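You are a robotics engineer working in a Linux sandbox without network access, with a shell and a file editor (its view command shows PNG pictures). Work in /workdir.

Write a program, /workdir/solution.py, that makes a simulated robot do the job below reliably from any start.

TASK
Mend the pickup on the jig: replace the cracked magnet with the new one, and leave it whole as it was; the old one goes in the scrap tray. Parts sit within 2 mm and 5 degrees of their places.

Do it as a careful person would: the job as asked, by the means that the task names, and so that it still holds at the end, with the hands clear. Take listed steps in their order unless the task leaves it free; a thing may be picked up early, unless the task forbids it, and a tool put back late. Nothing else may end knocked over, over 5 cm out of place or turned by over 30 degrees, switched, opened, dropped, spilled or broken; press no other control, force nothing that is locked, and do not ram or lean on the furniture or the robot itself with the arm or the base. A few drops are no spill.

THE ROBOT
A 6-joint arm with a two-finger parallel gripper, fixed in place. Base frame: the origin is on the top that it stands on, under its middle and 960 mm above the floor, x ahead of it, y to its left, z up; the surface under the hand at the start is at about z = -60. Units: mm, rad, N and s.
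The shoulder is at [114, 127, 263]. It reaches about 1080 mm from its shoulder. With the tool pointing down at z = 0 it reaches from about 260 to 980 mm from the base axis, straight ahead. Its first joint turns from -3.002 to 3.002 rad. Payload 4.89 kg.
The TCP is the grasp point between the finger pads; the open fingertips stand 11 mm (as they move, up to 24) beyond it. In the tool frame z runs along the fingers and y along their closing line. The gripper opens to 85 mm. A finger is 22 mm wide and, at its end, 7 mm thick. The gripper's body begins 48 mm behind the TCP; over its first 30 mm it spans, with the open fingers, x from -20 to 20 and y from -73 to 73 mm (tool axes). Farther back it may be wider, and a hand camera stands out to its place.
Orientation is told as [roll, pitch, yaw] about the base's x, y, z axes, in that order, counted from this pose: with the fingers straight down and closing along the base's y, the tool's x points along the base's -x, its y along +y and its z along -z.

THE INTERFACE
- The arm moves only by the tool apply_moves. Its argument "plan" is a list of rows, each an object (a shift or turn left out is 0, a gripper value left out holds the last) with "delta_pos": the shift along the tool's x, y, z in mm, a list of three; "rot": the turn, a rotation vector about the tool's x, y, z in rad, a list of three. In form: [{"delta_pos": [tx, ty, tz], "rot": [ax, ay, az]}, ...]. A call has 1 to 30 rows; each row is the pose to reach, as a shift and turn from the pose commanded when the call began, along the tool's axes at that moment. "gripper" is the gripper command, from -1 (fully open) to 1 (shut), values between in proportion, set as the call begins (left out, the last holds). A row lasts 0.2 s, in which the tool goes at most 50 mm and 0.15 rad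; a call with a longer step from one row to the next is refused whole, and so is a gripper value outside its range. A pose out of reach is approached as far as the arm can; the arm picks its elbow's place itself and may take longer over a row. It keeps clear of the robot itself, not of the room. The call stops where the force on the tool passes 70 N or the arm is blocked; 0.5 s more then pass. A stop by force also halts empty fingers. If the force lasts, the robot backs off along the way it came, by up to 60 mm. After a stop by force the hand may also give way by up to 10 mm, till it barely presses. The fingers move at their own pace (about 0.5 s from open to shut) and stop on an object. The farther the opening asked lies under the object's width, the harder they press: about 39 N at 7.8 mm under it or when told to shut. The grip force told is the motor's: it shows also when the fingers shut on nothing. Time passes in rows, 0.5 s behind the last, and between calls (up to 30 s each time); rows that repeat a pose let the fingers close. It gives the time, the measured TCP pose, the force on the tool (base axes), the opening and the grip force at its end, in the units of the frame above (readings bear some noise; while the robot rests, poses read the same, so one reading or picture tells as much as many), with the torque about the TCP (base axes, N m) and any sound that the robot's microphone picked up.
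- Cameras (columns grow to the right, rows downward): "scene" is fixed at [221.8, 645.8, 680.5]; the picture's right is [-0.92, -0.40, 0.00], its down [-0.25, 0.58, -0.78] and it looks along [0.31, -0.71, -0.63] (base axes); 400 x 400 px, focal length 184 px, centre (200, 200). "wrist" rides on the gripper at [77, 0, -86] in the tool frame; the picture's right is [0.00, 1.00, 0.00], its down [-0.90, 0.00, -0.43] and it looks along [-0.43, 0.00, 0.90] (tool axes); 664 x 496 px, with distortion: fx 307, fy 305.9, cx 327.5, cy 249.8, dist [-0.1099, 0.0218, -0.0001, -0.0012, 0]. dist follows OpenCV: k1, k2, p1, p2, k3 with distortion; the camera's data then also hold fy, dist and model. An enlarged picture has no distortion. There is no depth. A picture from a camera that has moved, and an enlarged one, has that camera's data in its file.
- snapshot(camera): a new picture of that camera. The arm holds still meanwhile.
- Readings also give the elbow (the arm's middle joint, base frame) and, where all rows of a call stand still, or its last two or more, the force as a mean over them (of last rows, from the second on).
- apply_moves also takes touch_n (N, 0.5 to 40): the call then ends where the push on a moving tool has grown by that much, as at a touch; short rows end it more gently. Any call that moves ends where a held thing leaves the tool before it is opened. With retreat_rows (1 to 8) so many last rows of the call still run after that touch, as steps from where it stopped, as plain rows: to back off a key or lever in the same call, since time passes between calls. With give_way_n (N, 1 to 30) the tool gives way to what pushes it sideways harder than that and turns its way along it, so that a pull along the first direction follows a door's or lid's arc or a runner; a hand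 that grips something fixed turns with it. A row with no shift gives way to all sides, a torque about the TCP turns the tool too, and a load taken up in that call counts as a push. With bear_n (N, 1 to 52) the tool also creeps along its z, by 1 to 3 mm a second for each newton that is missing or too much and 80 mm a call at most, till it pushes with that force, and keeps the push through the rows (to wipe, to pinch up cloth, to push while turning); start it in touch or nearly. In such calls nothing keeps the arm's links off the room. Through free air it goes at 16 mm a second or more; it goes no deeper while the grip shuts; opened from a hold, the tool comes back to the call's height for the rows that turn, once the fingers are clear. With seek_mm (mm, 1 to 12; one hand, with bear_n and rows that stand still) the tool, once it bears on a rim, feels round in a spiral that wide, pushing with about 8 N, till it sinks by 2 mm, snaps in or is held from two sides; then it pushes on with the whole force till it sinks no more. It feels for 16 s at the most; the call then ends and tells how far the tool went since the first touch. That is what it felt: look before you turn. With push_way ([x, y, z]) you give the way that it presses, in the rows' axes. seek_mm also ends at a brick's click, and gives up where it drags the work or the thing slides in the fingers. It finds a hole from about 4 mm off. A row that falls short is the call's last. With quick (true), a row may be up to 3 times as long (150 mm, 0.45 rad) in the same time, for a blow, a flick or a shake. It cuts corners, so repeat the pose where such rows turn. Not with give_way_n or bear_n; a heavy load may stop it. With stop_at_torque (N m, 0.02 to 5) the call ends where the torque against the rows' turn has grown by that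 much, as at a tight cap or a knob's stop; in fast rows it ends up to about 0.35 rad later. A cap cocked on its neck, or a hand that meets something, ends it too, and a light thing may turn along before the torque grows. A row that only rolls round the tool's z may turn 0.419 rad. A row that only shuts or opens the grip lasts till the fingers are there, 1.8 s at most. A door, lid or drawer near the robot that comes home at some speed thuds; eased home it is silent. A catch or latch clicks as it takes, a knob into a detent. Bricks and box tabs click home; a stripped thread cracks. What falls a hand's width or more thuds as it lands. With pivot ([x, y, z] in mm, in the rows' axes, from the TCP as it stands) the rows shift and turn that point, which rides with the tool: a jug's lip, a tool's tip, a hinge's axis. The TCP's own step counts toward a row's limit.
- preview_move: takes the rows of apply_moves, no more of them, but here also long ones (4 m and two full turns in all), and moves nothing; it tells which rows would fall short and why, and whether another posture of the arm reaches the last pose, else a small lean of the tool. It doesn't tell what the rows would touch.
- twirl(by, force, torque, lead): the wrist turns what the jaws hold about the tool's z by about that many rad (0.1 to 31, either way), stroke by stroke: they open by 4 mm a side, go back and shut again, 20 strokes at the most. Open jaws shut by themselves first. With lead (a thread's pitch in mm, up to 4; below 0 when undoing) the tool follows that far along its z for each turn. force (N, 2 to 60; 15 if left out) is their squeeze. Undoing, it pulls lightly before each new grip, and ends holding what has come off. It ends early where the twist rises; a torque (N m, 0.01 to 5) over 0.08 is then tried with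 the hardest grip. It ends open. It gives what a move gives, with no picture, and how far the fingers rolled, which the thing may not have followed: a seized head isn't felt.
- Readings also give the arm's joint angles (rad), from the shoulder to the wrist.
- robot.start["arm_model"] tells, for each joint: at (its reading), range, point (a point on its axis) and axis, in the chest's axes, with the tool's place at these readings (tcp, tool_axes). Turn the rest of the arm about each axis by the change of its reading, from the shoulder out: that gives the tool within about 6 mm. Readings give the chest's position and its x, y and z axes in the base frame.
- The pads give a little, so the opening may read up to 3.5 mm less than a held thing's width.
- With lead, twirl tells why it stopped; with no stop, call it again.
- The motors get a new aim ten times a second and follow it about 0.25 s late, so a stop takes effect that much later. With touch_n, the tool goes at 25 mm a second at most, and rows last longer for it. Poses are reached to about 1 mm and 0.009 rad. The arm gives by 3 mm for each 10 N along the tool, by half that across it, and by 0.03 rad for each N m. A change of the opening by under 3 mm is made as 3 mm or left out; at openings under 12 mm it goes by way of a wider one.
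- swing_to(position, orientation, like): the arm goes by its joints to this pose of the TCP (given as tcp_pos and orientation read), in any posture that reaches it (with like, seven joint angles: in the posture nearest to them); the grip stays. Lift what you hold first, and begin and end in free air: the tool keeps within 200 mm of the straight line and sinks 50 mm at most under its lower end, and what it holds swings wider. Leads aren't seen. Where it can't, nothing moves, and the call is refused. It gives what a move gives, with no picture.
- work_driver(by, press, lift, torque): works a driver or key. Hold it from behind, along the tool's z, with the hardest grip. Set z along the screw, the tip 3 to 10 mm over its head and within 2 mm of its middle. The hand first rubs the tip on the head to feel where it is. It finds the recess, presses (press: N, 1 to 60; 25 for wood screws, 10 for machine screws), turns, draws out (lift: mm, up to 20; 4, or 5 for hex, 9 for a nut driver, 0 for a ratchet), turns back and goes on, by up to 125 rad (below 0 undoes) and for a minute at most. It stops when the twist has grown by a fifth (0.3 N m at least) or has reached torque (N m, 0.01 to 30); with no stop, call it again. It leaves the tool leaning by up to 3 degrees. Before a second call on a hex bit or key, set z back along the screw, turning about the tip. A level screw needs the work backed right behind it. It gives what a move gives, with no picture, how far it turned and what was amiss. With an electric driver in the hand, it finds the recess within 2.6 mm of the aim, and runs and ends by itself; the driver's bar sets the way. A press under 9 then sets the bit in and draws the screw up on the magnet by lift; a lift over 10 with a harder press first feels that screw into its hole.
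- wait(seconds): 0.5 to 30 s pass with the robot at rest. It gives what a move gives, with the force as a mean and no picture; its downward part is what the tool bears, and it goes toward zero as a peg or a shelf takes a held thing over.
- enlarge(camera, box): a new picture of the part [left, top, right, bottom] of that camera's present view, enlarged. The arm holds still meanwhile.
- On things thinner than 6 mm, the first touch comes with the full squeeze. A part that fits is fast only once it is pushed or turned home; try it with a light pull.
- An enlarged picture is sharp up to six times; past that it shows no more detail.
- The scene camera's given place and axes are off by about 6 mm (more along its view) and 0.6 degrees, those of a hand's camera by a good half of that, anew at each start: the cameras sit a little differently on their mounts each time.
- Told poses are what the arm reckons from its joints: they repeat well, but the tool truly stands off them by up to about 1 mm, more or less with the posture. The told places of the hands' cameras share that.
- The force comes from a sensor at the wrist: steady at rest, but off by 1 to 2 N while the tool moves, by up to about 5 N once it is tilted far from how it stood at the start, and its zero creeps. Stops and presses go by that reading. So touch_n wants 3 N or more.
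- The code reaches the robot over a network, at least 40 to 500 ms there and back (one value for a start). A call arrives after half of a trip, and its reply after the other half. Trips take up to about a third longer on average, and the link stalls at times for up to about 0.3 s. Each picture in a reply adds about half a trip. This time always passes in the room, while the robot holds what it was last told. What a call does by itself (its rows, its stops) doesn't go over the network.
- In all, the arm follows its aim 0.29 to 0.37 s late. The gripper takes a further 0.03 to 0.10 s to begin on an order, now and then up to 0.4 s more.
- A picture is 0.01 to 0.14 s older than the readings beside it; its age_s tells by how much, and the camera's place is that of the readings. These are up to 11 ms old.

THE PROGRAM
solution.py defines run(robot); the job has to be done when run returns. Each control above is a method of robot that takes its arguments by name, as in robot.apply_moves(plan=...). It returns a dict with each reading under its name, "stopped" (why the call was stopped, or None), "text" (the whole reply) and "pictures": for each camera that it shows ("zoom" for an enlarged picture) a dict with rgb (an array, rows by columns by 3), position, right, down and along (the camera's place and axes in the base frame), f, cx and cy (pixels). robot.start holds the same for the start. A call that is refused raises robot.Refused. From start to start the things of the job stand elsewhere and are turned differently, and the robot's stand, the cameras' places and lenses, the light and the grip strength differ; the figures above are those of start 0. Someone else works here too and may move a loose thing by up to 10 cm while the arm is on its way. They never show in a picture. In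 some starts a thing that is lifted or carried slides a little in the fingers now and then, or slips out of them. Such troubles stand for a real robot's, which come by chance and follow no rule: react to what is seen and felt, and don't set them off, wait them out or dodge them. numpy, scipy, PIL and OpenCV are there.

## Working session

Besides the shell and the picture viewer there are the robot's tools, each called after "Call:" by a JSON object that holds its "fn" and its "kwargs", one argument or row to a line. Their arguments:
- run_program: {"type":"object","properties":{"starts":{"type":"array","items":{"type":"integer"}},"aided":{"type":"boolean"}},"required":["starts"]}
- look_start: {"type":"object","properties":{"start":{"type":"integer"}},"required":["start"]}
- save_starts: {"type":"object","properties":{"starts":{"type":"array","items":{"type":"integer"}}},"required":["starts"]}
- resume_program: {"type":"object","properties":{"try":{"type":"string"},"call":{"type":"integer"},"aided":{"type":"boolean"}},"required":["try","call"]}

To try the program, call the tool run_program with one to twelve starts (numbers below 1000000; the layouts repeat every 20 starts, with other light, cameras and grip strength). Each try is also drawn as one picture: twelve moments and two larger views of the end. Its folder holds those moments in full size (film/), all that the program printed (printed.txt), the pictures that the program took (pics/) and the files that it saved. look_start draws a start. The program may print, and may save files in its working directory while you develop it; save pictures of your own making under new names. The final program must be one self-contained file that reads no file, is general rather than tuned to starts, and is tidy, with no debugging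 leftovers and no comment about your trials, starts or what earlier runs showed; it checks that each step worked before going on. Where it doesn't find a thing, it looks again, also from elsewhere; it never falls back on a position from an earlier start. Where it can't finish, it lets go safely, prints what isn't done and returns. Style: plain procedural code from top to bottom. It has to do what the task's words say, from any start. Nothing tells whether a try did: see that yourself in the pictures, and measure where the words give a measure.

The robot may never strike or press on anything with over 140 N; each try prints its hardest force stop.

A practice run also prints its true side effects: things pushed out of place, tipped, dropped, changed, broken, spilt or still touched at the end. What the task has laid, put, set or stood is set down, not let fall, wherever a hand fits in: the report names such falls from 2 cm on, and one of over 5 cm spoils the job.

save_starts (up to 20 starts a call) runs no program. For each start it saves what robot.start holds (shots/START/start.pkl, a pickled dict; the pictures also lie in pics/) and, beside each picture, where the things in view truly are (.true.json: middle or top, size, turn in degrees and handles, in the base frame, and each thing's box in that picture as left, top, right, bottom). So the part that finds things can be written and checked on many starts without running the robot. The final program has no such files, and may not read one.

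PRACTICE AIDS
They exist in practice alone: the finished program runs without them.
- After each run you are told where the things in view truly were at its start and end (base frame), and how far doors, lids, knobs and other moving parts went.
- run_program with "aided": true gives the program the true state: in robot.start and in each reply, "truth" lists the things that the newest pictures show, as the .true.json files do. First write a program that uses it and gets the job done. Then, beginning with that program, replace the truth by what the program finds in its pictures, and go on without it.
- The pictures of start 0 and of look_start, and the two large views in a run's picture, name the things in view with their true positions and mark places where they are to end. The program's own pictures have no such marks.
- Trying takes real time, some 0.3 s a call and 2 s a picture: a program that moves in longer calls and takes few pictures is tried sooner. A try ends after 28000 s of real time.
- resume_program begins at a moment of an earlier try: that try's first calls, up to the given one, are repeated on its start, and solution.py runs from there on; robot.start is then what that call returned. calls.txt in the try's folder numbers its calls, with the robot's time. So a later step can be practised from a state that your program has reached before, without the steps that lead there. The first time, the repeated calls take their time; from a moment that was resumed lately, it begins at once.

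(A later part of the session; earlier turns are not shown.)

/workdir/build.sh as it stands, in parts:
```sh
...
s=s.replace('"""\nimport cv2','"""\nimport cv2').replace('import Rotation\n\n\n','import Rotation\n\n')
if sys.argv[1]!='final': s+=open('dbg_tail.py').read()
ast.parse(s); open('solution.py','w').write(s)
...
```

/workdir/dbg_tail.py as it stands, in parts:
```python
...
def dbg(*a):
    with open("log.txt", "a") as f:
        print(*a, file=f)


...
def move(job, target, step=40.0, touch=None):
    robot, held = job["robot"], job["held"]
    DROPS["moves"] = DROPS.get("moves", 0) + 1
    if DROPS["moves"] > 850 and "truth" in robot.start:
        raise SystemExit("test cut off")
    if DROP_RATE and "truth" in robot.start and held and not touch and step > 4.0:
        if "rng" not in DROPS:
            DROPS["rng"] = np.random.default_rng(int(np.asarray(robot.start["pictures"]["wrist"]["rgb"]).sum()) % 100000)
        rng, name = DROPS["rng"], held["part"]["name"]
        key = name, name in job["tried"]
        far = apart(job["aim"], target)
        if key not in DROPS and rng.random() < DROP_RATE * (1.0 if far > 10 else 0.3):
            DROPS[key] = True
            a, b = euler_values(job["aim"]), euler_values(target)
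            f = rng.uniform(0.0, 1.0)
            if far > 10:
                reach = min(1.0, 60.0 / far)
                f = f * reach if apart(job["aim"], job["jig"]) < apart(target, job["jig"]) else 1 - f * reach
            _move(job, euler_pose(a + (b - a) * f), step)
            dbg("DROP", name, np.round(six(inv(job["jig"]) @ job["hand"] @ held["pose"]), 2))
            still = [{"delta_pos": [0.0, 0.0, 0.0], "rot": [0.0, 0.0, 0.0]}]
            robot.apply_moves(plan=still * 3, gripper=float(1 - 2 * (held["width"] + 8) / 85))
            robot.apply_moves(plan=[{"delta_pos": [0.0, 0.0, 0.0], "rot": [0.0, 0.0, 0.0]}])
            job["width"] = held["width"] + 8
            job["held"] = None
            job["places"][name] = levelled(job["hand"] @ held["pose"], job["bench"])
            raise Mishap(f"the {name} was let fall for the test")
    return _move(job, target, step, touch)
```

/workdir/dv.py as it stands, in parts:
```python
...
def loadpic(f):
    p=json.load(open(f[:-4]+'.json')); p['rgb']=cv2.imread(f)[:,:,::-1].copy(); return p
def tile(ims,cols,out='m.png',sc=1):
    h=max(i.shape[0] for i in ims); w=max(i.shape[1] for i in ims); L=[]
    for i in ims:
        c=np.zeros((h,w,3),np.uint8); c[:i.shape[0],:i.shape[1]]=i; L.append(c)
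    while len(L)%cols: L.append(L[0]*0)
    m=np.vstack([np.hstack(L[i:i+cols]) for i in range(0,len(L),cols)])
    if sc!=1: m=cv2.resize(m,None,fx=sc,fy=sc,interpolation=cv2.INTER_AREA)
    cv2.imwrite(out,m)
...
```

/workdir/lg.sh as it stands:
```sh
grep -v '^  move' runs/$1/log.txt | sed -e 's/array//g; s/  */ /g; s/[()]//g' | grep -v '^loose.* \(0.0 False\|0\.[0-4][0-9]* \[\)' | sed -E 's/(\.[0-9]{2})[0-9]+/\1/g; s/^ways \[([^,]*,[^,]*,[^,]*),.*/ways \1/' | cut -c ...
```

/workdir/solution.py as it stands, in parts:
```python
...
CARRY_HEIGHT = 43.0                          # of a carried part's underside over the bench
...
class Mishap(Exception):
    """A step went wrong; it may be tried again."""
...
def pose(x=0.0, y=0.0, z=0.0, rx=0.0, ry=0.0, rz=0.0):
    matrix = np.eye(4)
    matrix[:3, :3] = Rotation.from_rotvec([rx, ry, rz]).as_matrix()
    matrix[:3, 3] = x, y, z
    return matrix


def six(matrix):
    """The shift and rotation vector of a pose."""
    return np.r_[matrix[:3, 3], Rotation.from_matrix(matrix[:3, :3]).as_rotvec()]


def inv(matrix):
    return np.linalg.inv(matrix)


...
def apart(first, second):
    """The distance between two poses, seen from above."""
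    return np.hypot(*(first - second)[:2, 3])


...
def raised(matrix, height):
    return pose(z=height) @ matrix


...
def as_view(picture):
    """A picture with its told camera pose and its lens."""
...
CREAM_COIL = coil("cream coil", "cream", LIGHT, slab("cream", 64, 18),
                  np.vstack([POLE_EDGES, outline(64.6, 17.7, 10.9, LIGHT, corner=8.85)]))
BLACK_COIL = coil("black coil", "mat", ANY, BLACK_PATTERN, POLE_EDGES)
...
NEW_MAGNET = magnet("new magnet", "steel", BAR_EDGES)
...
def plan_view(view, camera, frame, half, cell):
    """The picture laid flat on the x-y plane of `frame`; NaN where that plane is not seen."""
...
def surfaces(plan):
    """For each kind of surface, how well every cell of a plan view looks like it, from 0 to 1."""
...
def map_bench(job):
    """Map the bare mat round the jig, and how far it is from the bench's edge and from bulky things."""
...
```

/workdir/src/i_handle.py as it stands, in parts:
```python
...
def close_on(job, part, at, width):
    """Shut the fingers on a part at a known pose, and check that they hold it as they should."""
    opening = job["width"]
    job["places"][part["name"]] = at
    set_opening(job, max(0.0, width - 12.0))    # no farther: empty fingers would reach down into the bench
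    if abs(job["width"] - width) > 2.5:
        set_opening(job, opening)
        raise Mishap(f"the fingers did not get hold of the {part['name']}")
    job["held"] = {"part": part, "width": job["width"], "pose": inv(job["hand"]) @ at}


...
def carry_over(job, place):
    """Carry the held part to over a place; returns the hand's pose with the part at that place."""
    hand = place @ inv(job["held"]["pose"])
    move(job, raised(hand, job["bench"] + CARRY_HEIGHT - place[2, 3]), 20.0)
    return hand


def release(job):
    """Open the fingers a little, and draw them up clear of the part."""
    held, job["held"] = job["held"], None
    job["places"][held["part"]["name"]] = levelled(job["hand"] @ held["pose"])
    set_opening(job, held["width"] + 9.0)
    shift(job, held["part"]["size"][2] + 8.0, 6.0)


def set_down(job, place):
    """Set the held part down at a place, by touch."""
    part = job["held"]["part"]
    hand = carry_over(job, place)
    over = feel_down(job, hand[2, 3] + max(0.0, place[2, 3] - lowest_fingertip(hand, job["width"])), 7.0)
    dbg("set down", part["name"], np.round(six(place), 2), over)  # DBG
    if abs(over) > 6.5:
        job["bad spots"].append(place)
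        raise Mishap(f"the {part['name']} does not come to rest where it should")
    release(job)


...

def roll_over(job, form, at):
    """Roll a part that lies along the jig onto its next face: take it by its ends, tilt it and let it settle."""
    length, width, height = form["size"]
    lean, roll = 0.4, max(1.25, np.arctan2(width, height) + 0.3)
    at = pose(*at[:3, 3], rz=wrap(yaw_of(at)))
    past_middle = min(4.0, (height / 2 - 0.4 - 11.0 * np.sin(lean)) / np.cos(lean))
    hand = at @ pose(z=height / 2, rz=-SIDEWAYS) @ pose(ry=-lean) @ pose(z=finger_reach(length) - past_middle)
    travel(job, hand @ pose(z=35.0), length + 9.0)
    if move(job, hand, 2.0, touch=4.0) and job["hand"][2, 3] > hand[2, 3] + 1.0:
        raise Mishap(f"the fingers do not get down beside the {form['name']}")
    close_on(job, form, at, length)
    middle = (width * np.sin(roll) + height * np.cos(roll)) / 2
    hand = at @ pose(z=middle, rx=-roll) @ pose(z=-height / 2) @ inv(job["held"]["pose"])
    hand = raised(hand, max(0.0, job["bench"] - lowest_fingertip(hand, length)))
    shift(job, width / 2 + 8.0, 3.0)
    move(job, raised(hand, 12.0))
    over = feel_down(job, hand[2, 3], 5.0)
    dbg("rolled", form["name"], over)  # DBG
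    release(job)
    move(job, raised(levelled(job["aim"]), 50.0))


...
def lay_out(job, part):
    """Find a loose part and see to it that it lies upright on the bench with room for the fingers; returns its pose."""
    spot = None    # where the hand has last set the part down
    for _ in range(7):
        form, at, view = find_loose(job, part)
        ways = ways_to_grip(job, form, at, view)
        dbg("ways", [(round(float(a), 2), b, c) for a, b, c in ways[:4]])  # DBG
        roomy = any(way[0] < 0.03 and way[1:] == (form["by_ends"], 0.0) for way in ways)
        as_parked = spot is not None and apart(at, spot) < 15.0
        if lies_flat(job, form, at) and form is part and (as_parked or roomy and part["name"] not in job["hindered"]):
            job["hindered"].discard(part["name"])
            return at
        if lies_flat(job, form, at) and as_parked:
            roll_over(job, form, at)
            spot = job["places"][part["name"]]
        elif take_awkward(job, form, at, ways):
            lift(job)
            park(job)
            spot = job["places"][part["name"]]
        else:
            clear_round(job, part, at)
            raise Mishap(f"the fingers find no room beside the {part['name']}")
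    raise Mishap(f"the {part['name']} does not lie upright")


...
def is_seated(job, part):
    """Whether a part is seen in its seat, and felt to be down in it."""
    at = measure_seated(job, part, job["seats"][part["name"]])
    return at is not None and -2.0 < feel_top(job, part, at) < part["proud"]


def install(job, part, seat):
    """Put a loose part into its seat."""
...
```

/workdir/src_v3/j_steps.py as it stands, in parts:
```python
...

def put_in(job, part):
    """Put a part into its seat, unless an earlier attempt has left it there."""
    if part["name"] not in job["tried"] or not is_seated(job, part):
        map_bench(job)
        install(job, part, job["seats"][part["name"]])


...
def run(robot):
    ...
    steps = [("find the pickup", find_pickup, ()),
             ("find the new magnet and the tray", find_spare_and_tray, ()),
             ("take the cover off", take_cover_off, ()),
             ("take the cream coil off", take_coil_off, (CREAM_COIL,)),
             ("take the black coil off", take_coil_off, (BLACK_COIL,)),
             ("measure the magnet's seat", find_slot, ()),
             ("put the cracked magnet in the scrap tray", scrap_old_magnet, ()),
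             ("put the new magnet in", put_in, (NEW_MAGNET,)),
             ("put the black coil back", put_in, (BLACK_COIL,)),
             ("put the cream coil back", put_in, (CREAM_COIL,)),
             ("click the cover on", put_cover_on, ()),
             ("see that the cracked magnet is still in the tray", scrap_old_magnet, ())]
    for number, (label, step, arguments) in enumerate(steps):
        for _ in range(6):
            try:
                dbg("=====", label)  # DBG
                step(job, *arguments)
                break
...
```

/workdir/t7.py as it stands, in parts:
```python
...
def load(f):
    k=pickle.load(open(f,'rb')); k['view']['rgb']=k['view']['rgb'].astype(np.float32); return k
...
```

```bash
cd /workdir && python3 - <<'P'
def sub(f, a, b):
    s=open(f).read()
    assert s.count(a)==1, (f, a, s.count(a))
    open(f,'w').write(s.replace(a,b))
F='src/i_handle.py'
sub(F,'''            roll_over(job, form, at)
            spot = job["places"][part["name"]]
''','''            roll_over(job, form, at)
            spot = None
''')
sub(F,'''    spot = None    # where the hand has last set the part down
    for _ in range(7):
''','''    spot = None    # where it has been parked in its present form
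    for _ in range(8):
''')
sub(F,'''    job["held"] = {"part": part, "width": job["width"], "pose": inv(job["hand"]) @ at}
''','''    job["held"] = {"part": part, "width": job["width"], "pose": inv(job["hand"]) @ at, "leeway": 6.5}
''')
sub(F,'''    """Carry the held part to over a place; returns the hand's pose with the part at that place."""
    hand = place @ inv(job["held"]["pose"])
    move(job, raised(hand, job["bench"] + CARRY_HEIGHT - place[2, 3]), 20.0)
    return hand
''','''    """Carry the held part to over a place, higher after a bump; returns the hand's pose with the part at that place."""
    hand = place @ inv(job["held"]["pose"])
    for extra in (0.0, 12.0, 24.0):
        target = raised(hand, job["bench"] + CARRY_HEIGHT + extra - place[2, 3])
        back = (job["aim"] - target)[:2, 3] / max(apart(job["aim"], target), 1.0)
        if not move(job, target, 10.0, touch=10.0):
            move(job, target)
            return hand
        dbg("BUMP", job["force"])  # DBG
        move(job, pose(*(8.0 * back), 12.0) @ job["aim"], 3.0)
    raise Mishap(f"the {job['held']['part']['name']} bumps into something on its way")
''')
sub(F,'''    """Set the held part down at a place, by touch."""
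    part = job["held"]["part"]
''','''    """Set the held part down at a place, by touch. If it touches early at a second place, it has slid in the fingers."""
    held, name = job["held"], job["held"]["part"]["name"]
''')
sub(F,'''    dbg("set down", part["name"], np.round(six(place), 2), over)  # DBG
    if abs(over) > 6.5:
        job["bad spots"].append(place)
        raise Mishap(f"the {part['name']} does not come to rest where it should")
    release(job)
''','''    dbg("set down", name, np.round(six(place), 2), over)  # DBG
    if not -6.5 < over < held["leeway"]:
        held["leeway"] *= 3.0
        job["bad spots"].append(place)
        raise Mishap(f"the {name} does not come to rest where it should")
    release(job)
    job["places"][name] = place
''')
F='src/j_steps.py'
sub(F,'''def put_in(job, part):
    """Put a part into its seat, unless an earlier attempt has left it there."""
    if part["name"] not in job["tried"] or not is_seated(job, part):
        map_bench(job)
        install(job, part, job["seats"][part["name"]])
''','''def put_in(job, part, earlier=None):
    """Put a part into its seat. A failed attempt may have left it there, or have upset the part put in before it."""
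    again = part["name"] in job["tried"]
    if again and is_seated(job, part):
        return
    map_bench(job)
    if again and earlier:
        lay_out(job, part)
        put_in(job, earlier)
    install(job, part, job["seats"][part["name"]])
''')
sub(F,'''put_in, (BLACK_COIL,)),''','''put_in, (BLACK_COIL, NEW_MAGNET)),''')
sub(F,'''put_in, (CREAM_COIL,)),''','''put_in, (CREAM_COIL, BLACK_COIL)),''')
sub('dbg_tail.py','''held and not touch and step > 4.0:''','''held and (touch == 10.0 or not touch and step == 8.0):''')
P
./build.sh; awk 'length>120 && !/DBG/' solution.py
```

```text
            "rim": 4.7, "catches": ((3.0, "round"),), "proud": 1.8, "probes": (0.0,), "pattern": pattern, "edges": edges}
    """Set the held part down at a place, by touch. If it touches early at a second place, it has slid in the fingers."""
    pickle.dump(dict(kind=kind, view=v, name=name, guess=guess, mount=job["mount"], hand=job["hand"], jig=job.get("jig"), bench=job["bench"]), open(f"k{len(KEPT):03d}_{kind}.pkl", "wb"))
            DROPS["rng"] = np.random.default_rng(int(np.asarray(robot.start["pictures"]["wrist"]["rgb"]).sum()) % 100000)
```

```bash
cd /workdir && python3 - <<'P'
def sub(f, a, b):
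    s=open(f).read()
    assert s.count(a)==1, (f, a, s.count(a))
    open(f,'w').write(s.replace(a,b))
sub('src/e_models.py','''            "rim": 4.7, "catches": ((3.0, "round"),), "proud": 1.8, "probes": (0.0,), "pattern": pattern, "edges": edges}
''','''            "rim": 4.7, "catches": ((3.0, "round"),), "proud": 1.8, "probes": (0.0,),
            "pattern": pattern, "edges": edges}
''')
sub('src/i_handle.py','''"""Set the held part down at a place, by touch. If it touches early at a second place, it has slid in the fingers."""''','''"""Set the held part down at a place, by touch. An early touch at a second place means that it has slid."""''')
P
./build.sh
```

```text
(no output)
```

Call:
{"fn": "run_program", "kwargs": {
  "starts": [113,114,115,118,119,112,116,117,100,101,102,103]
}}

```text
start 113: the program ran to its end; ended at 542 s after 295 calls; force stops 0; side effects: none; picture: runs/024_start113/film.png
truly, at the start (base frame, mm): new magnet middle [777.0, 95.0, -57.0], turned -125.0 degrees; pickup cover middle [655.0, 110.0, -30.0], turned 180.0 degrees; hum scrap top [498.0, 158.0, -56.0], turned 166.0 degrees; scrap tray middle [498.0, 158.0, -46.0], turned 166.0 degrees; pickup chart middle [755.0, -19.0, -32.0], turned 180.0 degrees; magnet rest middle [805.0, 150.0, -53.0], turned 180.0 degrees; sponge middle [640.0, -150.0, -44.0]
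truly, at the end (base frame, mm): pickup cover middle [655.0, 110.0, -30.0], turned 180.0 degrees; cracked magnet middle [500.0, 158.0, -53.0], turned 166.0 degrees; hum scrap top [498.0, 158.0, -56.0], turned 166.0 degrees; pickup chart middle [755.0, -19.0, -32.0], turned 180.0 degrees; magnet rest middle [805.0, 150.0, -53.0], turned 180.0 degrees; scrap tray middle [498.0, 158.0, -46.0], turned 166.0 degrees; sponge middle [640.0, -150.0, -44.0]; rewound cream pickup middle [801.0, -163.0, -51.0], turned 174.0 degrees; maple offcut middle [460.0, -170.0, -50.0], turned 180.0 degrees
truly, parts that move: tone knob turns from 0 (shut) to 280 (open) degrees: 140 at the start, 140 to 140 on the way, 140 at the end; volume knob turns from 0 (shut) to 280 (open) degrees: 140 at the start, 140 to 140 on the way, 140 at the end
Done: the new magnet is in the closed pickup and the cracked one is in the scrap tray.

start 114: the program ran to its end; ended at 564 s after 291 calls; force stops 0; side effects: none; picture: runs/024_start114/film.png
truly, at the start (base frame, mm): new magnet middle [869.0, 154.0, -57.0], turned 101.0 degrees; pickup cover middle [655.0, 60.0, -30.0], turned 180.0 degrees; hum scrap top [492.0, 54.0, -56.0], turned 178.0 degrees; scrap tray middle [492.0, 54.0, -46.0], turned 178.0 degrees
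truly, at the end (base frame, mm): pickup cover middle [655.0, 60.0, -30.0], turned -180.0 degrees; cracked magnet middle [492.0, 52.0, -53.0], turned -180.0 degrees; hum scrap top [492.0, 54.0, -56.0], turned 178.0 degrees; pickup chart middle [755.0, -68.0, -32.0], turned 180.0 degrees; magnet rest middle [805.0, 100.0, -53.0], turned 180.0 degrees; scrap tray middle [492.0, 54.0, -46.0], turned 178.0 degrees; sponge middle [640.0, -200.0, -44.0]; rewound cream pickup middle [801.0, -213.0, -51.0], turned 174.0 degrees; maple offcut middle [460.0, -220.0, -50.0], turned 180.0 degrees
truly, parts that move: tone knob turns from 0 (shut) to 280 (open) degrees: 140 at the start, 140 to 140 on the way, 140 at the end; volume knob turns from 0 (shut) to 280 (open) degrees: 140 at the start, 140 to 140 on the way, 140 at the end
Done: the new magnet is in the closed pickup and the cracked one is in the scrap tray.

start 115: the program ran to its end; ended at 1057 s after 500 calls; force stops 0; side effects: none; picture: runs/024_start115/film.png
truly, at the start (base frame, mm): new magnet middle [613.0, 194.0, -57.0], turned -70.0 degrees; pickup cover middle [555.0, 110.0, -30.0], turned 180.0 degrees; hum scrap top [372.0, 66.0, -56.0], turned 173.0 degrees; sponge middle [540.0, -150.0, -44.0]; open tin of wax middle [480.0, -290.0, -52.0], turned 180.0 degrees; rewound cream pickup middle [701.0, -163.0, -51.0], turned 174.0 degrees; pickup chart middle [655.0, -18.0, -32.0], turned 180.0 degrees; maple offcut middle [360.0, -170.0, -50.0], turned 180.0 degrees; solder reel middle [810.0, -241.0, -45.0], turned 180.0 degrees; masking tape middle [360.0, -390.0, -47.0], turned 180.0 degrees
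truly, at the end (base frame, mm): pickup cover middle [555.0, 110.0, -30.0], turned 180.0 degrees; cracked magnet middle [371.0, 65.0, -53.0], turned 172.0 degrees; hum scrap top [372.0, 66.0, -56.0], turned 173.0 degrees; pickup chart middle [655.0, -18.0, -32.0], turned 180.0 degrees; magnet rest middle [705.0, 150.0, -53.0], turned 180.0 degrees; scrap tray middle [372.0, 66.0, -46.0], turned 173.0 degrees; sponge middle [540.0, -150.0, -44.0]; rewound cream pickup middle [701.0, -163.0, -51.0], turned 174.0 degrees; maple offcut middle [360.0, -170.0, -50.0], turned 180.0 degrees
truly, parts that move: tone knob turns from 0 (shut) to 280 (open) degrees: 140 at the start, 140 to 140 on the way, 140 at the end; volume knob turns from 0 (shut) to 280 (open) degrees: 140 at the start, 140 to 140 on the way, 140 at the end; pickup switch turns from -24 (shut) to 24 (open) degrees: 0 at the start, 0 to 0 on the way, 0 at the end
Trying to put the cracked magnet in the scrap tray: the cracked magnet left the fingers.
Trying to put the cracked magnet in the scrap tray: the fingers did not get hold of the cracked magnet.
Trying to put the cracked magnet in the scrap tray: the fingers did not get hold of the cracked magnet.
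Done: the new magnet is in the closed pickup and the cracked one is in the scrap tray.

start 118: the program ran to its end; ended at 305 s after 132 calls; force stops 0; side effects: none; picture: runs/024_start118/film.png
truly, at the start (base frame, mm): new magnet middle [784.0, 188.0, -57.0], turned 141.0 degrees; pickup cover middle [655.0, 210.0, -30.0], turned 180.0 degrees; hum scrap top [518.0, 112.0, -56.0], turned 159.0 degrees
truly, at the end (base frame, mm): new magnet middle [784.0, 188.0, -57.0], turned 141.0 degrees; pickup cover middle [655.0, 210.0, -30.0], turned 180.0 degrees; hum scrap top [518.0, 112.0, -56.0], turned 159.0 degrees; magnet rest middle [805.0, 250.0, -53.0], turned 180.0 degrees; pickup chart middle [755.0, 81.0, -32.0], turned 180.0 degrees; scrap tray middle [518.0, 112.0, -46.0], turned 159.0 degrees; sponge middle [640.0, -50.0, -44.0]; rewound cream pickup middle [801.0, -63.0, -51.0], turned 174.0 degrees; maple offcut middle [460.0, -70.0, -50.0], turned 180.0 degrees; open tin of wax middle [580.0, -190.0, -52.0], turned 180.0 degrees
truly, parts that move: tone knob turns from 0 (shut) to 280 (open) degrees: 140 at the start, 140 to 140 on the way, 140 at the end; volume knob turns from 0 (shut) to 280 (open) degrees: 140 at the start, 140 to 140 on the way, 140 at the end
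Trying to find the pickup: the views of the jig do not agree.
Trying to find the pickup: the views of the jig do not agree.
Trying to find the pickup: the views of the jig do not agree.
Trying to find the pickup: the views of the jig do not agree.
Trying to find the pickup: the views of the jig do not agree.
Trying to find the pickup: the views of the jig do not agree.
Not done: find the pickup; find the new magnet and the tray; take the cover off; take the cream coil off; take the black coil off; measure the magnet's seat; put the cracked magnet in the scrap tray; put the new magnet in; put the black coil back; put the cream coil back; click the cover on; see that the cracked magnet is still in the tray.

start 119: the program ran to its end; ended at 732 s after 393 calls; force stops 0; side effects: none; picture: runs/024_start119/film.png
truly, at the start (base frame, mm): new magnet middle [741.0, 153.0, -57.0], turned -33.0 degrees; pickup cover middle [705.0, 60.0, -30.0], turned 180.0 degrees; hum scrap top [495.0, -32.0, -56.0], turned -154.0 degrees; scrap tray middle [495.0, -32.0, -46.0], turned -154.0 degrees
truly, at the end (base frame, mm): pickup cover middle [705.0, 60.0, -30.0], turned -180.0 degrees; cracked magnet middle [495.0, -32.0, -53.0], turned -153.0 degrees; hum scrap top [495.0, -32.0, -56.0], turned -154.0 degrees; pickup chart middle [805.0, -68.0, -32.0], turned 180.0 degrees; magnet rest middle [855.0, 100.0, -53.0], turned 180.0 degrees; scrap tray middle [495.0, -32.0, -46.0], turned -154.0 degrees; sponge middle [690.0, -200.0, -44.0]; rewound cream pickup middle [851.0, -213.0, -51.0], turned 174.0 degrees; maple offcut middle [510.0, -220.0, -50.0], turned 180.0 degrees
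truly, parts that move: tone knob turns from 0 (shut) to 280 (open) degrees: 140 at the start, 140 to 140 on the way, 140 at the end; volume knob turns from 0 (shut) to 280 (open) degrees: 140 at the start, 140 to 140 on the way, 140 at the end
Trying to put the cracked magnet in the scrap tray: the cracked magnet left the fingers.
Trying to click the cover on: the cover left the fingers.
Done: the new magnet is in the closed pickup and the cracked one is in the scrap tray.

start 112: the program ran to its end; ended at 591 s after 309 calls; force stops 0; side effects: none; picture: runs/024_start112/film.png
truly, at the start (base frame, mm): new magnet middle [555.0, -19.0, -57.0], turned 97.0 degrees; pickup cover middle [705.0, 60.0, -30.0], turned 180.0 degrees; hum scrap top [455.0, 94.0, -56.0], turned -167.0 degrees; scrap tray middle [455.0, 94.0, -46.0], turned -167.0 degrees; maple offcut middle [510.0, -220.0, -50.0], turned 180.0 degrees; sponge middle [690.0, -200.0, -44.0]; pickup chart middle [805.0, -68.0, -32.0], turned 180.0 degrees
truly, at the end (base frame, mm): pickup cover middle [705.0, 60.0, -30.0], turned -180.0 degrees; cracked magnet middle [453.0, 94.0, -53.0], turned -167.0 degrees; hum scrap top [455.0, 94.0, -56.0], turned -167.0 degrees; pickup chart middle [805.0, -68.0, -32.0], turned 180.0 degrees; magnet rest middle [855.0, 100.0, -53.0], turned 180.0 degrees; scrap tray middle [455.0, 94.0, -46.0], turned -167.0 degrees; sponge middle [690.0, -200.0, -44.0]; rewound cream pickup middle [851.0, -213.0, -51.0], turned 174.0 degrees; maple offcut middle [510.0, -220.0, -50.0], turned 180.0 degrees
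truly, parts that move: tone knob turns from 0 (shut) to 280 (open) degrees: 140 at the start, 140 to 140 on the way, 140 at the end; volume knob turns from 0 (shut) to 280 (open) degrees: 140 at the start, 140 to 140 on the way, 140 at the end
Done: the new magnet is in the closed pickup and the cracked one is in the scrap tray.

start 116: the program ran to its end; ended at 593 s after 306 calls; force stops 0; side effects: none; picture: runs/024_start116/film.png
truly, at the start (base frame, mm): new magnet middle [627.0, 207.0, -57.0], turned 167.0 degrees; pickup cover middle [705.0, 110.0, -30.0], turned 180.0 degrees; hum scrap top [487.0, -4.0, -56.0], turned -145.0 degrees; maple offcut middle [510.0, -170.0, -50.0], turned 180.0 degrees; masking tape middle [510.0, -390.0, -47.0], turned 180.0 degrees; open tin of wax middle [630.0, -290.0, -52.0], turned 180.0 degrees; scrap tray middle [487.0, -4.0, -46.0], turned -145.0 degrees; sponge middle [690.0, -150.0, -44.0]
truly, at the end (base frame, mm): pickup cover middle [705.0, 110.0, -30.0], turned -180.0 degrees; cracked magnet middle [488.0, -4.0, -53.0], turned -145.0 degrees; hum scrap top [487.0, -4.0, -56.0], turned -145.0 degrees; pickup chart middle [805.0, -18.0, -32.0], turned 180.0 degrees; magnet rest middle [855.0, 150.0, -53.0], turned 180.0 degrees; scrap tray middle [487.0, -4.0, -46.0], turned -145.0 degrees; sponge middle [690.0, -150.0, -44.0]; rewound cream pickup middle [851.0, -163.0, -51.0], turned 174.0 degrees; maple offcut middle [510.0, -170.0, -50.0], turned 180.0 degrees
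truly, parts that move: tone knob turns from 0 (shut) to 280 (open) degrees: 140 at the start, 140 to 140 on the way, 140 at the end; volume knob turns from 0 (shut) to 280 (open) degrees: 140 at the start, 140 to 140 on the way, 140 at the end
Done: the new magnet is in the closed pickup and the cracked one is in the scrap tray.

start 117: the program ran to its end; ended at 688 s after 362 calls; force stops 0; side effects: none; picture: runs/024_start117/film.png
truly, at the start (base frame, mm): new magnet middle [685.0, 125.0, -54.0], turned -116.0 degrees; pickup cover middle [755.0, 110.0, -30.0], turned 180.0 degrees; hum scrap top [497.0, 141.0, -56.0], turned -178.0 degrees; scrap tray middle [497.0, 141.0, -46.0], turned -178.0 degrees
truly, at the end (base frame, mm): pickup cover middle [755.0, 110.0, -30.0], turned 180.0 degrees; cracked magnet middle [497.0, 140.0, -53.0], turned -178.0 degrees; hum scrap top [497.0, 141.0, -56.0], turned -178.0 degrees; pickup chart middle [855.0, -19.0, -32.0], turned 180.0 degrees; magnet rest middle [905.0, 150.0, -53.0], turned 180.0 degrees; sponge middle [740.0, -150.0, -44.0]; scrap tray middle [497.0, 141.0, -46.0], turned -178.0 degrees; rewound cream pickup middle [901.0, -163.0, -51.0], turned 174.0 degrees; maple offcut middle [560.0, -170.0, -50.0], turned 180.0 degrees
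truly, parts that move: tone knob turns from 0 (shut) to 280 (open) degrees: 140 at the start, 140 to 140 on the way, 140 at the end; volume knob turns from 0 (shut) to 280 (open) degrees: 140 at the start, 140 to 140 on the way, 140 at the end
Trying to find the new magnet and the tray: the scrap tray is not in sight.
Done: the new magnet is in the closed pickup and the cracked one is in the scrap tray.

start 100: the program ran to its end; ended at 592 s after 306 calls; force stops 0; side effects: none; picture: runs/024_start100/film.png
truly, at the start (base frame, mm): new magnet middle [453.0, 242.0, -57.0], turned -118.0 degrees; pickup cover middle [555.0, 160.0, -30.0], turned 180.0 degrees; hum scrap top [334.0, 122.0, -56.0], turned -159.0 degrees
truly, at the end (base frame, mm): pickup cover middle [555.0, 160.0, -30.0], turned -180.0 degrees; cracked magnet middle [333.0, 121.0, -53.0], turned -159.0 degrees; hum scrap top [334.0, 122.0, -56.0], turned -159.0 degrees; pickup chart middle [655.0, 32.0, -32.0], turned 180.0 degrees; magnet rest middle [705.0, 200.0, -53.0], turned 180.0 degrees; scrap tray middle [334.0, 122.0, -46.0], turned -159.0 degrees; sponge middle [540.0, -100.0, -44.0]; rewound cream pickup middle [701.0, -113.0, -51.0], turned 174.0 degrees; maple offcut middle [360.0, -120.0, -50.0], turned 180.0 degrees
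truly, parts that move: tone knob turns from 0 (shut) to 280 (open) degrees: 140 at the start, 140 to 140 on the way, 140 at the end; volume knob turns from 0 (shut) to 280 (open) degrees: 140 at the start, 140 to 140 on the way, 140 at the end; pickup switch turns from -24 (shut) to 24 (open) degrees: 0 at the start, 0 to 0 on the way, 0 at the end
Done: the new magnet is in the closed pickup and the cracked one is in the scrap tray.

start 101: the program ran to its end; ended at 578 s after 298 calls; force stops 0; side effects: none; picture: runs/024_start101/film.png
truly, at the start (base frame, mm): new magnet middle [698.0, 256.0, -57.0], turned 139.0 degrees; pickup cover middle [605.0, 160.0, -30.0], turned 180.0 degrees; hum scrap top [371.0, 97.0, -56.0], turned 174.0 degrees; pickup chart middle [705.0, 32.0, -32.0], turned 180.0 degrees; magnet rest middle [755.0, 200.0, -53.0], turned 180.0 degrees; scrap tray middle [371.0, 97.0, -46.0], turned 174.0 degrees; sponge middle [590.0, -100.0, -44.0]; rewound cream pickup middle [751.0, -113.0, -51.0], turned 174.0 degrees; maple offcut middle [410.0, -120.0, -50.0], turned 180.0 degrees
truly, at the end (base frame, mm): pickup cover middle [605.0, 160.0, -30.0], turned 180.0 degrees; cracked magnet middle [369.0, 96.0, -53.0], turned 174.0 degrees; hum scrap top [371.0, 97.0, -56.0], turned 174.0 degrees; pickup chart middle [705.0, 32.0, -32.0], turned 180.0 degrees; magnet rest middle [755.0, 200.0, -53.0], turned 180.0 degrees; scrap tray middle [371.0, 97.0, -46.0], turned 174.0 degrees; sponge middle [590.0, -100.0, -44.0]; rewound cream pickup middle [751.0, -113.0, -51.0], turned 174.0 degrees; maple offcut middle [410.0, -120.0, -50.0], turned 180.0 degrees
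truly, parts that move: tone knob turns from 0 (shut) to 280 (open) degrees: 140 at the start, 140 to 140 on the way, 140 at the end; volume knob turns from 0 (shut) to 280 (open) degrees: 140 at the start, 140 to 140 on the way, 140 at the end
Done: the new magnet is in the closed pickup and the cracked one is in the scrap tray.

start 102: the program ran to its end; ended at 690 s after 373 calls; force stops 0; side effects: none; picture: runs/024_start102/film.png
truly, at the start (base frame, mm): new magnet middle [887.0, 175.0, -55.0], turned -61.0 degrees; pickup cover middle [755.0, 160.0, -30.0], turned -180.0 degrees; hum scrap top [575.0, 56.0, -56.0], turned -142.0 degrees; maple offcut middle [560.0, -120.0, -50.0], turned -180.0 degrees; masking tape middle [560.0, -340.0, -47.0], turned -180.0 degrees; open tin of wax middle [680.0, -240.0, -52.0], turned -180.0 degrees; sponge middle [740.0, -100.0, -44.0]; scrap tray middle [575.0, 56.0, -46.0], turned -142.0 degrees
truly, at the end (base frame, mm): pickup cover middle [755.0, 160.0, -30.0], turned -180.0 degrees; cracked magnet middle [574.0, 56.0, -53.0], turned -142.0 degrees; hum scrap top [575.0, 56.0, -56.0], turned -142.0 degrees; magnet rest middle [887.0, 138.0, -53.0], turned 178.0 degrees; pickup chart middle [855.0, 32.0, -32.0], turned -180.0 degrees; scrap tray middle [575.0, 56.0, -46.0], turned -142.0 degrees; sponge middle [740.0, -100.0, -44.0]; rewound cream pickup middle [901.0, -113.0, -51.0], turned 174.0 degrees; maple offcut middle [560.0, -120.0, -50.0], turned -180.0 degrees
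truly, parts that move: tone knob turns from 0 (shut) to 280 (open) degrees: 140 at the start, 140 to 140 on the way, 140 at the end; volume knob turns from 0 (shut) to 280 (open) degrees: 140 at the start, 140 to 140 on the way, 140 at the end
Trying to put the cracked magnet in the scrap tray: the cracked magnet left the fingers.
Done: the new magnet is in the closed pickup and the cracked one is in the scrap tray.

start 103: the program ran to its end; ended at 718 s after 364 calls; force stops 0; side effects: none; picture: runs/024_start103/film.png
truly, at the start (base frame, mm): new magnet middle [619.0, 92.0, -50.0], turned 32.0 degrees; pickup cover middle [555.0, 110.0, -30.0], turned 180.0 degrees; hum scrap top [390.0, 99.0, -56.0], turned -166.0 degrees; sponge middle [540.0, -150.0, -44.0]; maple offcut middle [360.0, -170.0, -50.0], turned 180.0 degrees; pickup chart middle [655.0, -18.0, -32.0], turned 180.0 degrees; open tin of wax middle [480.0, -290.0, -52.0], turned 180.0 degrees; scrap tray middle [390.0, 99.0, -46.0], turned -166.0 degrees; rewound cream pickup middle [701.0, -163.0, -51.0], turned 174.0 degrees; masking tape middle [360.0, -390.0, -47.0], turned 180.0 degrees; magnet rest middle [705.0, 150.0, -53.0], turned 180.0 degrees
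truly, at the end (base frame, mm): pickup cover middle [555.0, 110.0, -30.0], turned -180.0 degrees; cracked magnet middle [389.0, 98.0, -53.0], turned -166.0 degrees; hum scrap top [390.0, 99.0, -56.0], turned -166.0 degrees; pickup chart middle [655.0, -18.0, -32.0], turned 180.0 degrees; magnet rest middle [705.0, 150.0, -53.0], turned 180.0 degrees; scrap tray middle [390.0, 99.0, -46.0], turned -166.0 degrees; sponge middle [540.0, -150.0, -44.0]; rewound cream pickup middle [701.0, -163.0, -51.0], turned 174.0 degrees; maple offcut middle [360.0, -170.0, -50.0], turned 180.0 degrees
truly, parts that move: tone knob turns from 0 (shut) to 280 (open) degrees: 140 at the start, 140 to 140 on the way, 140 at the end; volume knob turns from 0 (shut) to 280 (open) degrees: 140 at the start, 140 to 140 on the way, 140 at the end
Done: the new magnet is in the closed pickup and the cracked one is in the scrap tray.
```

```bash
cd /workdir && bash lg.sh 024_start118 | head -30; ls runs/024_start118/pics | head -30; echo; bash lg.sh 024_start117 | head -40; echo; bash lg.sh 024_start115 | sed -n '/scrap tray$/,/put the new/p' | head -90
```

```text
===== find the pickup
jig 0.99 [651.54 215.91 -58.46 0. 0. -0. ] 0.99
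calib [-2.10 -0.01 1.82 0.00 -0.00 -0.00 -2.46 0.15 0.00] [649.07 216.07 -60.2 0. 0. 0.00] [0.19 0.24 0.06 0.97 0.29]
!!!!! the views of the jig do not agree
===== find the pickup
jig 0.99 [651.25 215.86 -58.47 -0. 0. 0. ] 0.99
calib [-1.66 -0.73 1.45 -0.00 -0.00 -0.00 -1.77 0.12 -0.00] [649.48 215.99 -60. 0. 0. -0. ] [0.18 0.24 0.04 0.99 0.3 ]
!!!!! the views of the jig do not agree
===== find the pickup
jig 0.99 [651.46 215.91 -58.50 -0. 0. -0. ] 0.99
calib [-2.24 -0.47 1.43 -0.00 0.00 -0.00 -1.87 -0.07 0.00] [649.59 215.83 -60. 0. 0. 0. ] [0.2 0.24 0.05 0.98 0.29]
!!!!! the views of the jig do not agree
===== find the pickup
jig 0.99 [651.53 215.78 -58.54 0. 0. -0. ] 0.98
calib [-2.69 -0.03 1.53 0.00 0.00 -0.00 -2.16 0.21 0.00] [649.37 216.00 -60. 0. 0. 0. ] [0.19 0.23 0.06 0.98 0.29]
!!!!! the views of the jig do not agree
===== find the pickup
jig 0.99 [651.27 216.03 -58.71 -0. 0. -0. ] 1.0
calib [-2.54 -1.11 1.04 -0.00 0.00 -0.00 -1.54 -0.07 0.00] [649.72 215.96 -60. 0. 0. 0.00] [0.19 0.15 0.05 0.92 0.47]
!!!!! the views of the jig do not agree
===== find the pickup
jig 0.99 [651.18 215.85 -58.56 0. 0. -0.00] 1.0
calib [-1.49 -0.23 0.64 0.00 0.00 0.00 -0.81 0.09 -0.00] [650.37 215.95 -59.8 0. 0. -0.00] [0.2 0.01 0.13 0.82 0.48]
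!!!!! the views of the jig do not agree
000_scene.json
000_scene.png
000_wrist.json
000_wrist.png
004_wrist.json
004_wrist.png
006_zoom.json
006_zoom.png
018_zoom.json
018_zoom.png
021_zoom.json
021_zoom.png
023_zoom.json
023_zoom.png
026_zoom.json
026_zoom.png
028_zoom.json
028_zoom.png
034_wrist.json
034_wrist.png
036_zoom.json
036_zoom.png
048_zoom.json
048_zoom.png
051_zoom.json
051_zoom.png
053_zoom.json
053_zoom.png
056_zoom.json
056_zoom.png

===== find the pickup
jig 0.95 [754.08 109.98 -49.63 0. 0. 0.00] 1.0
calib [ 1.23 -0.61 10.54 -0.00 -0.00 0.00 0.67 -0.88 -0.00] [754.76 109.10 -60.5 0. 0. -0.00] [0.81 0.96 0.72 1. 0.63]
===== find the new magnet and the tray
seek new magnet [0.99, [683.5, 124.1, 1.2], 0.83, [794.8, 36.6, -0. ], 0.79, [831. , 11.6, -0.5]]
loose new magnet 57.0, 12.0, 5.0 0.99 [685.41 124.09 -59.07 -0.17 -0.08 1.11]
 True 0.94 [685.62, 123.69, -56.44, -0.28 , -0.06, 1.12], [ 8.2, 5.2, 2.9, -0.1]
!!!!! the scrap tray is not in sight
===== find the new magnet and the tray
loose new magnet 57.0, 12.0, 5.0 0.99 [685.15 124.08 -59.26 -0.17 -0.09 1.11]
 True 0.93 [685.25, 123.64, -56.11, -0.28, -0.05, 1.11], [8.7, 5.7, 3.1, 0.1]
tray [496.76 139.11 -60.5 0. 0. 0. ] [116. 94.]
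===== take the cover off
seated cover [-0.19 0.45 -0. -0. -0. -0.00] 0.81
set down cover [692.13 31.71 -60.5 0. 0. -0. ] -6.12e-06
===== take the cream coil off
seated cream coil [ 0.24 -0.2 -0. 0. 0. -0.00] 0.98
set down cream coil [772.36 164.08 -60.5 0. 0. -0. ] -1.47e-06
===== take the black coil off
seated black coil [ 0.25 -0.09 -0. -0. 0. 0.00] 1.0
set down black coil [664.89 181.76 -60.5 0. 0. -0. ] 0.19
===== measure the magnet's seat
spacers [-0.39 0.32 -0. 0. 0. -0. ] 1.0
===== put the cracked magnet in the scrap tray
tray [496.76 139.11 -60.5 0. 0. 0.04] [113.82 94.00]
floor 0.37
set down cracked magnet [496.76 139.11 -56.5 0. 0. 0.04] 0.17
tray [496.76 139.11 -60.5 0. 0. 0. ] [114. 94.]
loose cracked magnet 57.0, 12.0, 5.0 0.95 [496.91 139.74 -54.13 -0.03 -0.08 0.04]
 True 0.94 [496.88, 139.69, -55.31, -0.05, -0.00, 0.04], [5.4, 4.7, 5.6, 5. ]
===== put the new magnet in
loose new magnet 57.0, 12.0, 5.0 0.99 [685.31 124.06 -59.07 -0.17 -0.09 1.11]
 True 0.95 [685.56 , 123.71, -56.59, -0.28, -0.06, 1.12 ], [ 8. , 5. , 2.9, -0.2]
ways 0.24, True, -7.0
awkward True -7.0 4.49
set down new magnet [627.31 134.32 -60.5 0. 0. -0. ] 0.65
loose new magnet 57.0, 12.0, 5.0 1.0 [627.1 134.55 -61.43 0.08 -0.02 0. ]
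 True 0.7 [627.24, 134.03 , -60.19, -0.03, 0.00, 0.00], [0.6, 0.1, 0.5, 0. ]
ways 0.0, False, 0.0
floor 0.37

===== put the cracked magnet in the scrap tray
tray [370.89 65.6 -60.3 0. 0. -0.12] [114.73 94.99]
floor 0.37
!!!!! the cracked magnet left the fingers
===== put the cracked magnet in the scrap tray
tray [370.89 65.6 -60.3 0. 0. -0.12] [114.85 94.60 ]
tray [370.89 65.6 -60.3 0. 0. -0.12] [114.85 94.51]
loose cracked magnet 57.0, 12.0, 5.0 0.9 [535.18 108.11 -31.71 0.05 0.07 0.1 ]
 True 0.62 [535.18, 107.40, -34.45, -0.07, 0.05, 0.10], [27.8, 27. , 24.7, 23.9]
loose cracked magnet 57.0, 5.0, 12.0 0.8 [537.15 89.8 -37.75 -1.57 -0.28 -0.11]
 False 0.55 [536.86, 89.89, -31.57, -1.59 , -0.03, 0.12 ], [32.7, 27.7, 29.7, 24.7]
ways 0.2, False, 0.0
awkward False 0.0 0.0
awkward False -6.0 0.01
awkward False 6.0 0.0
awkward False -12.0 2.02
awkward False 12.0 0.11
awkward False 18.0 4.92
!!!!! the fingers did not get hold of the cracked magnet
===== put the cracked magnet in the scrap tray
tray [370.89 65.6 -60.3 0. 0. -0.12] [114.85 94.75]
tray [370.89 65.6 -60.3 0. 0. -0.12] [114.73 94.64 ]
loose cracked magnet 57.0, 5.0, 12.0 0.97 [535.75 106.89 -37.98 -0. -0.04 0.12]
 False 0.98 [534.90, 107.30, -37.38, 0.03, 0.05, 0.11], [24.3, 24.5, 21.3, 21.5]
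ways 0.25, False, 0.0
awkward False 0.0 4.33
awkward False -6.0 5.06
awkward False 6.0 4.31
awkward False 12.0 4.01
awkward False -12.0 9.01
!!!!! the fingers did not get hold of the cracked magnet
===== put the cracked magnet in the scrap tray
tray [370.89 65.6 -60.3 0. 0. -0.12] [114.61 94.51]
tray [370.89 65.6 -60.3 0. 0. -0.12] [114.85 94.51]
loose cracked magnet 57.0, 5.0, 12.0 0.97 [535.68 106.66 -38.06 0. -0.04 0.11]
 False 0.97 [534.80, 107.14, -36.97, 0.04, 0.05, 0.10], [24.8, 25. , 21.6, 21.8]
ways 0.25, False, 0.0
awkward False 0.0 5.06
awkward False -6.0 5.48
set down cracked magnet [429.71 164.19 -60.3 0. 0. 0. ] 1.02
loose cracked magnet 57.0, 5.0, 12.0 1.0 [430.74 164.96 -60.55 0.09 -0.02 0.01]
 False 1.0 [430.60, 164.19, -59.98, 0.02, -0.00, 0.01], [0.2, 0.4, 0.3, 0.4]
ways 0.0, True, 0.0
rolled cracked magnet 0.54
loose cracked magnet 57.0, 12.0, 5.0 0.85 [429.87 165.58 -53.83 -0.02 0.02 0.01]
 True 0.66 [430.94, 165.84, -60.27, -0.05, 0.00, 0.00], [ 0.4, -0.3, 0.3, -0.3]
ways 0.0, False, 0.0
floor 0.17
set down cracked magnet [370.89 65.6 -56.3 0. 0. -0.12] 3.27
tray [370.89 65.6 -60.3 0. 0. -0.12] [114.61 94.60 ]
loose cracked magnet 57.0, 12.0, 5.0 0.98 [370.96 66.17 -53.59 0.11 0.06 -0.14]
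 True 0.85 [370.77, 65.26, -56.02, -0.03 , 0.00, -0.12], [4.4, 4.1, 4.5, 4.1]
===== put the new magnet in
```

```bash
cd /workdir && ls runs/024_start117/pics | grep png | head -40 | tr '\n' ' '; cat dv.py | head -40; sed -n 1,80p runs/024_start117/calls.txt | cut -c1-120 | grep -n -i "snap\|enlarge"
```

```text
000_scene.png 000_wrist.png 004_wrist.png 006_zoom.png 018_zoom.png 020_zoom.png 023_zoom.png 025_zoom.png 028_zoom.png 030_wrist.png 033_wrist.png 035_zoom.png 039_zoom.png 043_zoom.png 047_wrist.png 049_wrist.png 052_wrist.png 054_wrist.png 057_wrist.png 060_wrist.png 063_zoom.png 067_zoom.png 071_zoom.png 075_wrist.png 077_wrist.png 080_wrist.png 082_wrist.png 084_wrist.png 087_zoom.png 107_zoom.png 109_wrist.png 111_zoom.png 130_wrist.png 132_zoom.png 151_zoom.png 153_wrist.png 156_wrist.png 179_wrist.png 181_zoom.png 183_zoom.png import json,glob,cv2,numpy as np
def loadpic(f):
    p=json.load(open(f[:-4]+'.json')); p['rgb']=cv2.imread(f)[:,:,::-1].copy(); return p
def tile(ims,cols,out='m.png',sc=1):
    h=max(i.shape[0] for i in ims); w=max(i.shape[1] for i in ims); L=[]
    for i in ims:
        c=np.zeros((h,w,3),np.uint8); c[:i.shape[0],:i.shape[1]]=i; L.append(c)
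    while len(L)%cols: L.append(L[0]*0)
    m=np.vstack([np.hstack(L[i:i+cols]) for i in range(0,len(L),cols)])
    if sc!=1: m=cv2.resize(m,None,fx=sc,fy=sc,interpolation=cv2.INTER_AREA)
    cv2.imwrite(out,m)
def overlay(G,view,cam,thing,edges,reach=0.8,txt=None):
    f=G['find_edges'](view,cam,thing,edges,reach); g=G['edge_gaps'](view,cam,thing,f)
    im=np.clip(view['rgb'],0,255).astype(np.uint8)[:,:,::-1].copy()
    m=f['pixel']+f['across']*(g*f['scale'])[:,None]
    for q,gg,w in zip(m,g,f['weight']):
        cv2.circle(im,(int(q[0]*8),int(q[1]*8)),10,(0,255,0) if abs(gg)<0.25 and w>0.2 else (0,0,255),-1,cv2.LINE_AA,3)
    if txt: cv2.putText(im,txt,(3,18),0,0.6,(0,255,255),2)
    return im
3:3 6.4 s snapshot
5:5 10.5 s enlarge
13:13 32.1 s enlarge
15:15 36.6 s enlarge
17:17 39.2 s enlarge
19:19 43.8 s enlarge
21:21 46.3 s enlarge
23:23 49.4 s snapshot
25:25 51.5 s snapshot
27:27 55.4 s enlarge
30:30 62.3 s enlarge
33:33 68.6 s enlarge
36:36 76.6 s snapshot
38:38 79.0 s snapshot
40:40 81.9 s snapshot
42:42 84.9 s snapshot
44:44 87.8 s snapshot
47:47 91.9 s snapshot
49:49 94.9 s enlarge
52:52 101.9 s enlarge
55:55 108.2 s enlarge
58:58 116.1 s snapshot
60:60 118.5 s snapshot
62:62 121.5 s snapshot
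64:64 124.4 s snapshot
66:66 127.0 s snapshot
68:68 131.6 s enlarge
```

```bash
cd /workdir && python3 - <<'P'
import dv,cv2
ims=[cv2.imread(f'runs/024_start117/pics/{n:03d}_wrist.png') for n in (47,49,52,54,57,75,77,80,82)]
dv.tile(ims,3,sc=0.7)
P
```

```text
(no output)
```

View /workdir/m.png

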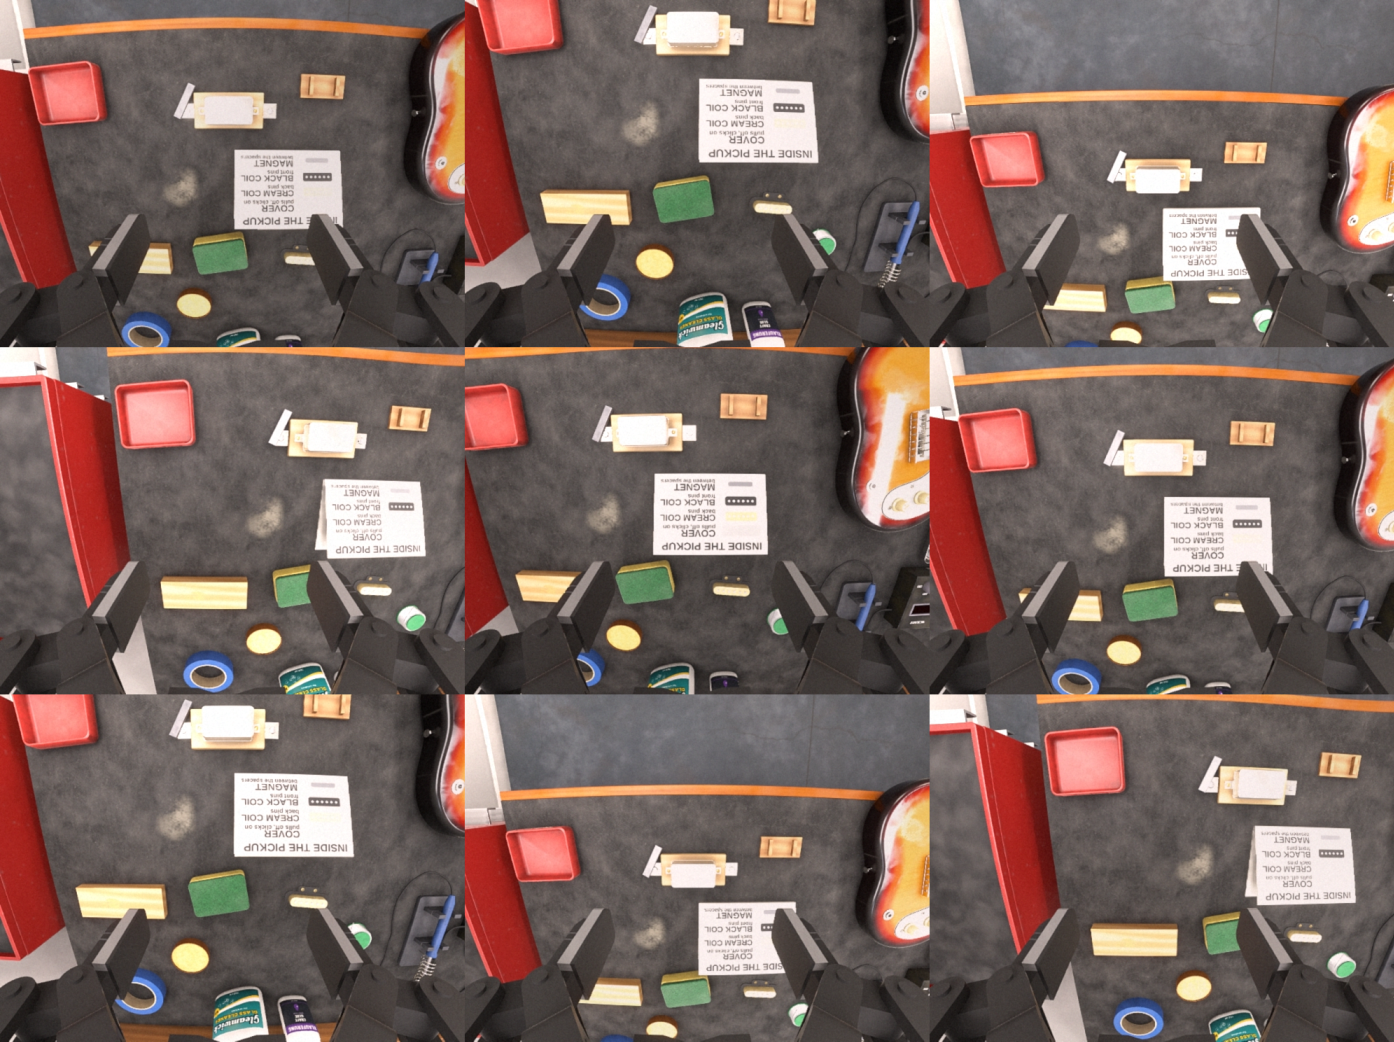

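```bash
cd /workdir && cat > t8.py <<'P'
import sys,glob,pickle,dv,cv2,numpy as np
import solution as S
d='runs/024_start117'
k=pickle.load(open(sorted(glob.glob(d+'/k*_map.pkl'))[0],'rb'))
ims=[]
for n in (47,52,54,82):
    v=S.as_view(dv.loadpic(f'{d}/pics/{n:03d}_wrist.png'))
    plan=S.plan_view(v,v['told']@k['mount'],S.pose(520,120,k['bench']+22),(150,120),2.0)
    r=S.surfaces(plan)['red']
    ims+= [cv2.resize(np.nan_to_num(plan['rgb']).astype(np.uint8)[:,:,::-1],None,fx=2.5,fy=2.5), cv2.resize(np.dstack([r*255]*3).astype(np.uint8),None,fx=2.5,fy=2.5)]
dv.tile(ims,4)
P
python3 t8.py
```

```text
(no output)
```

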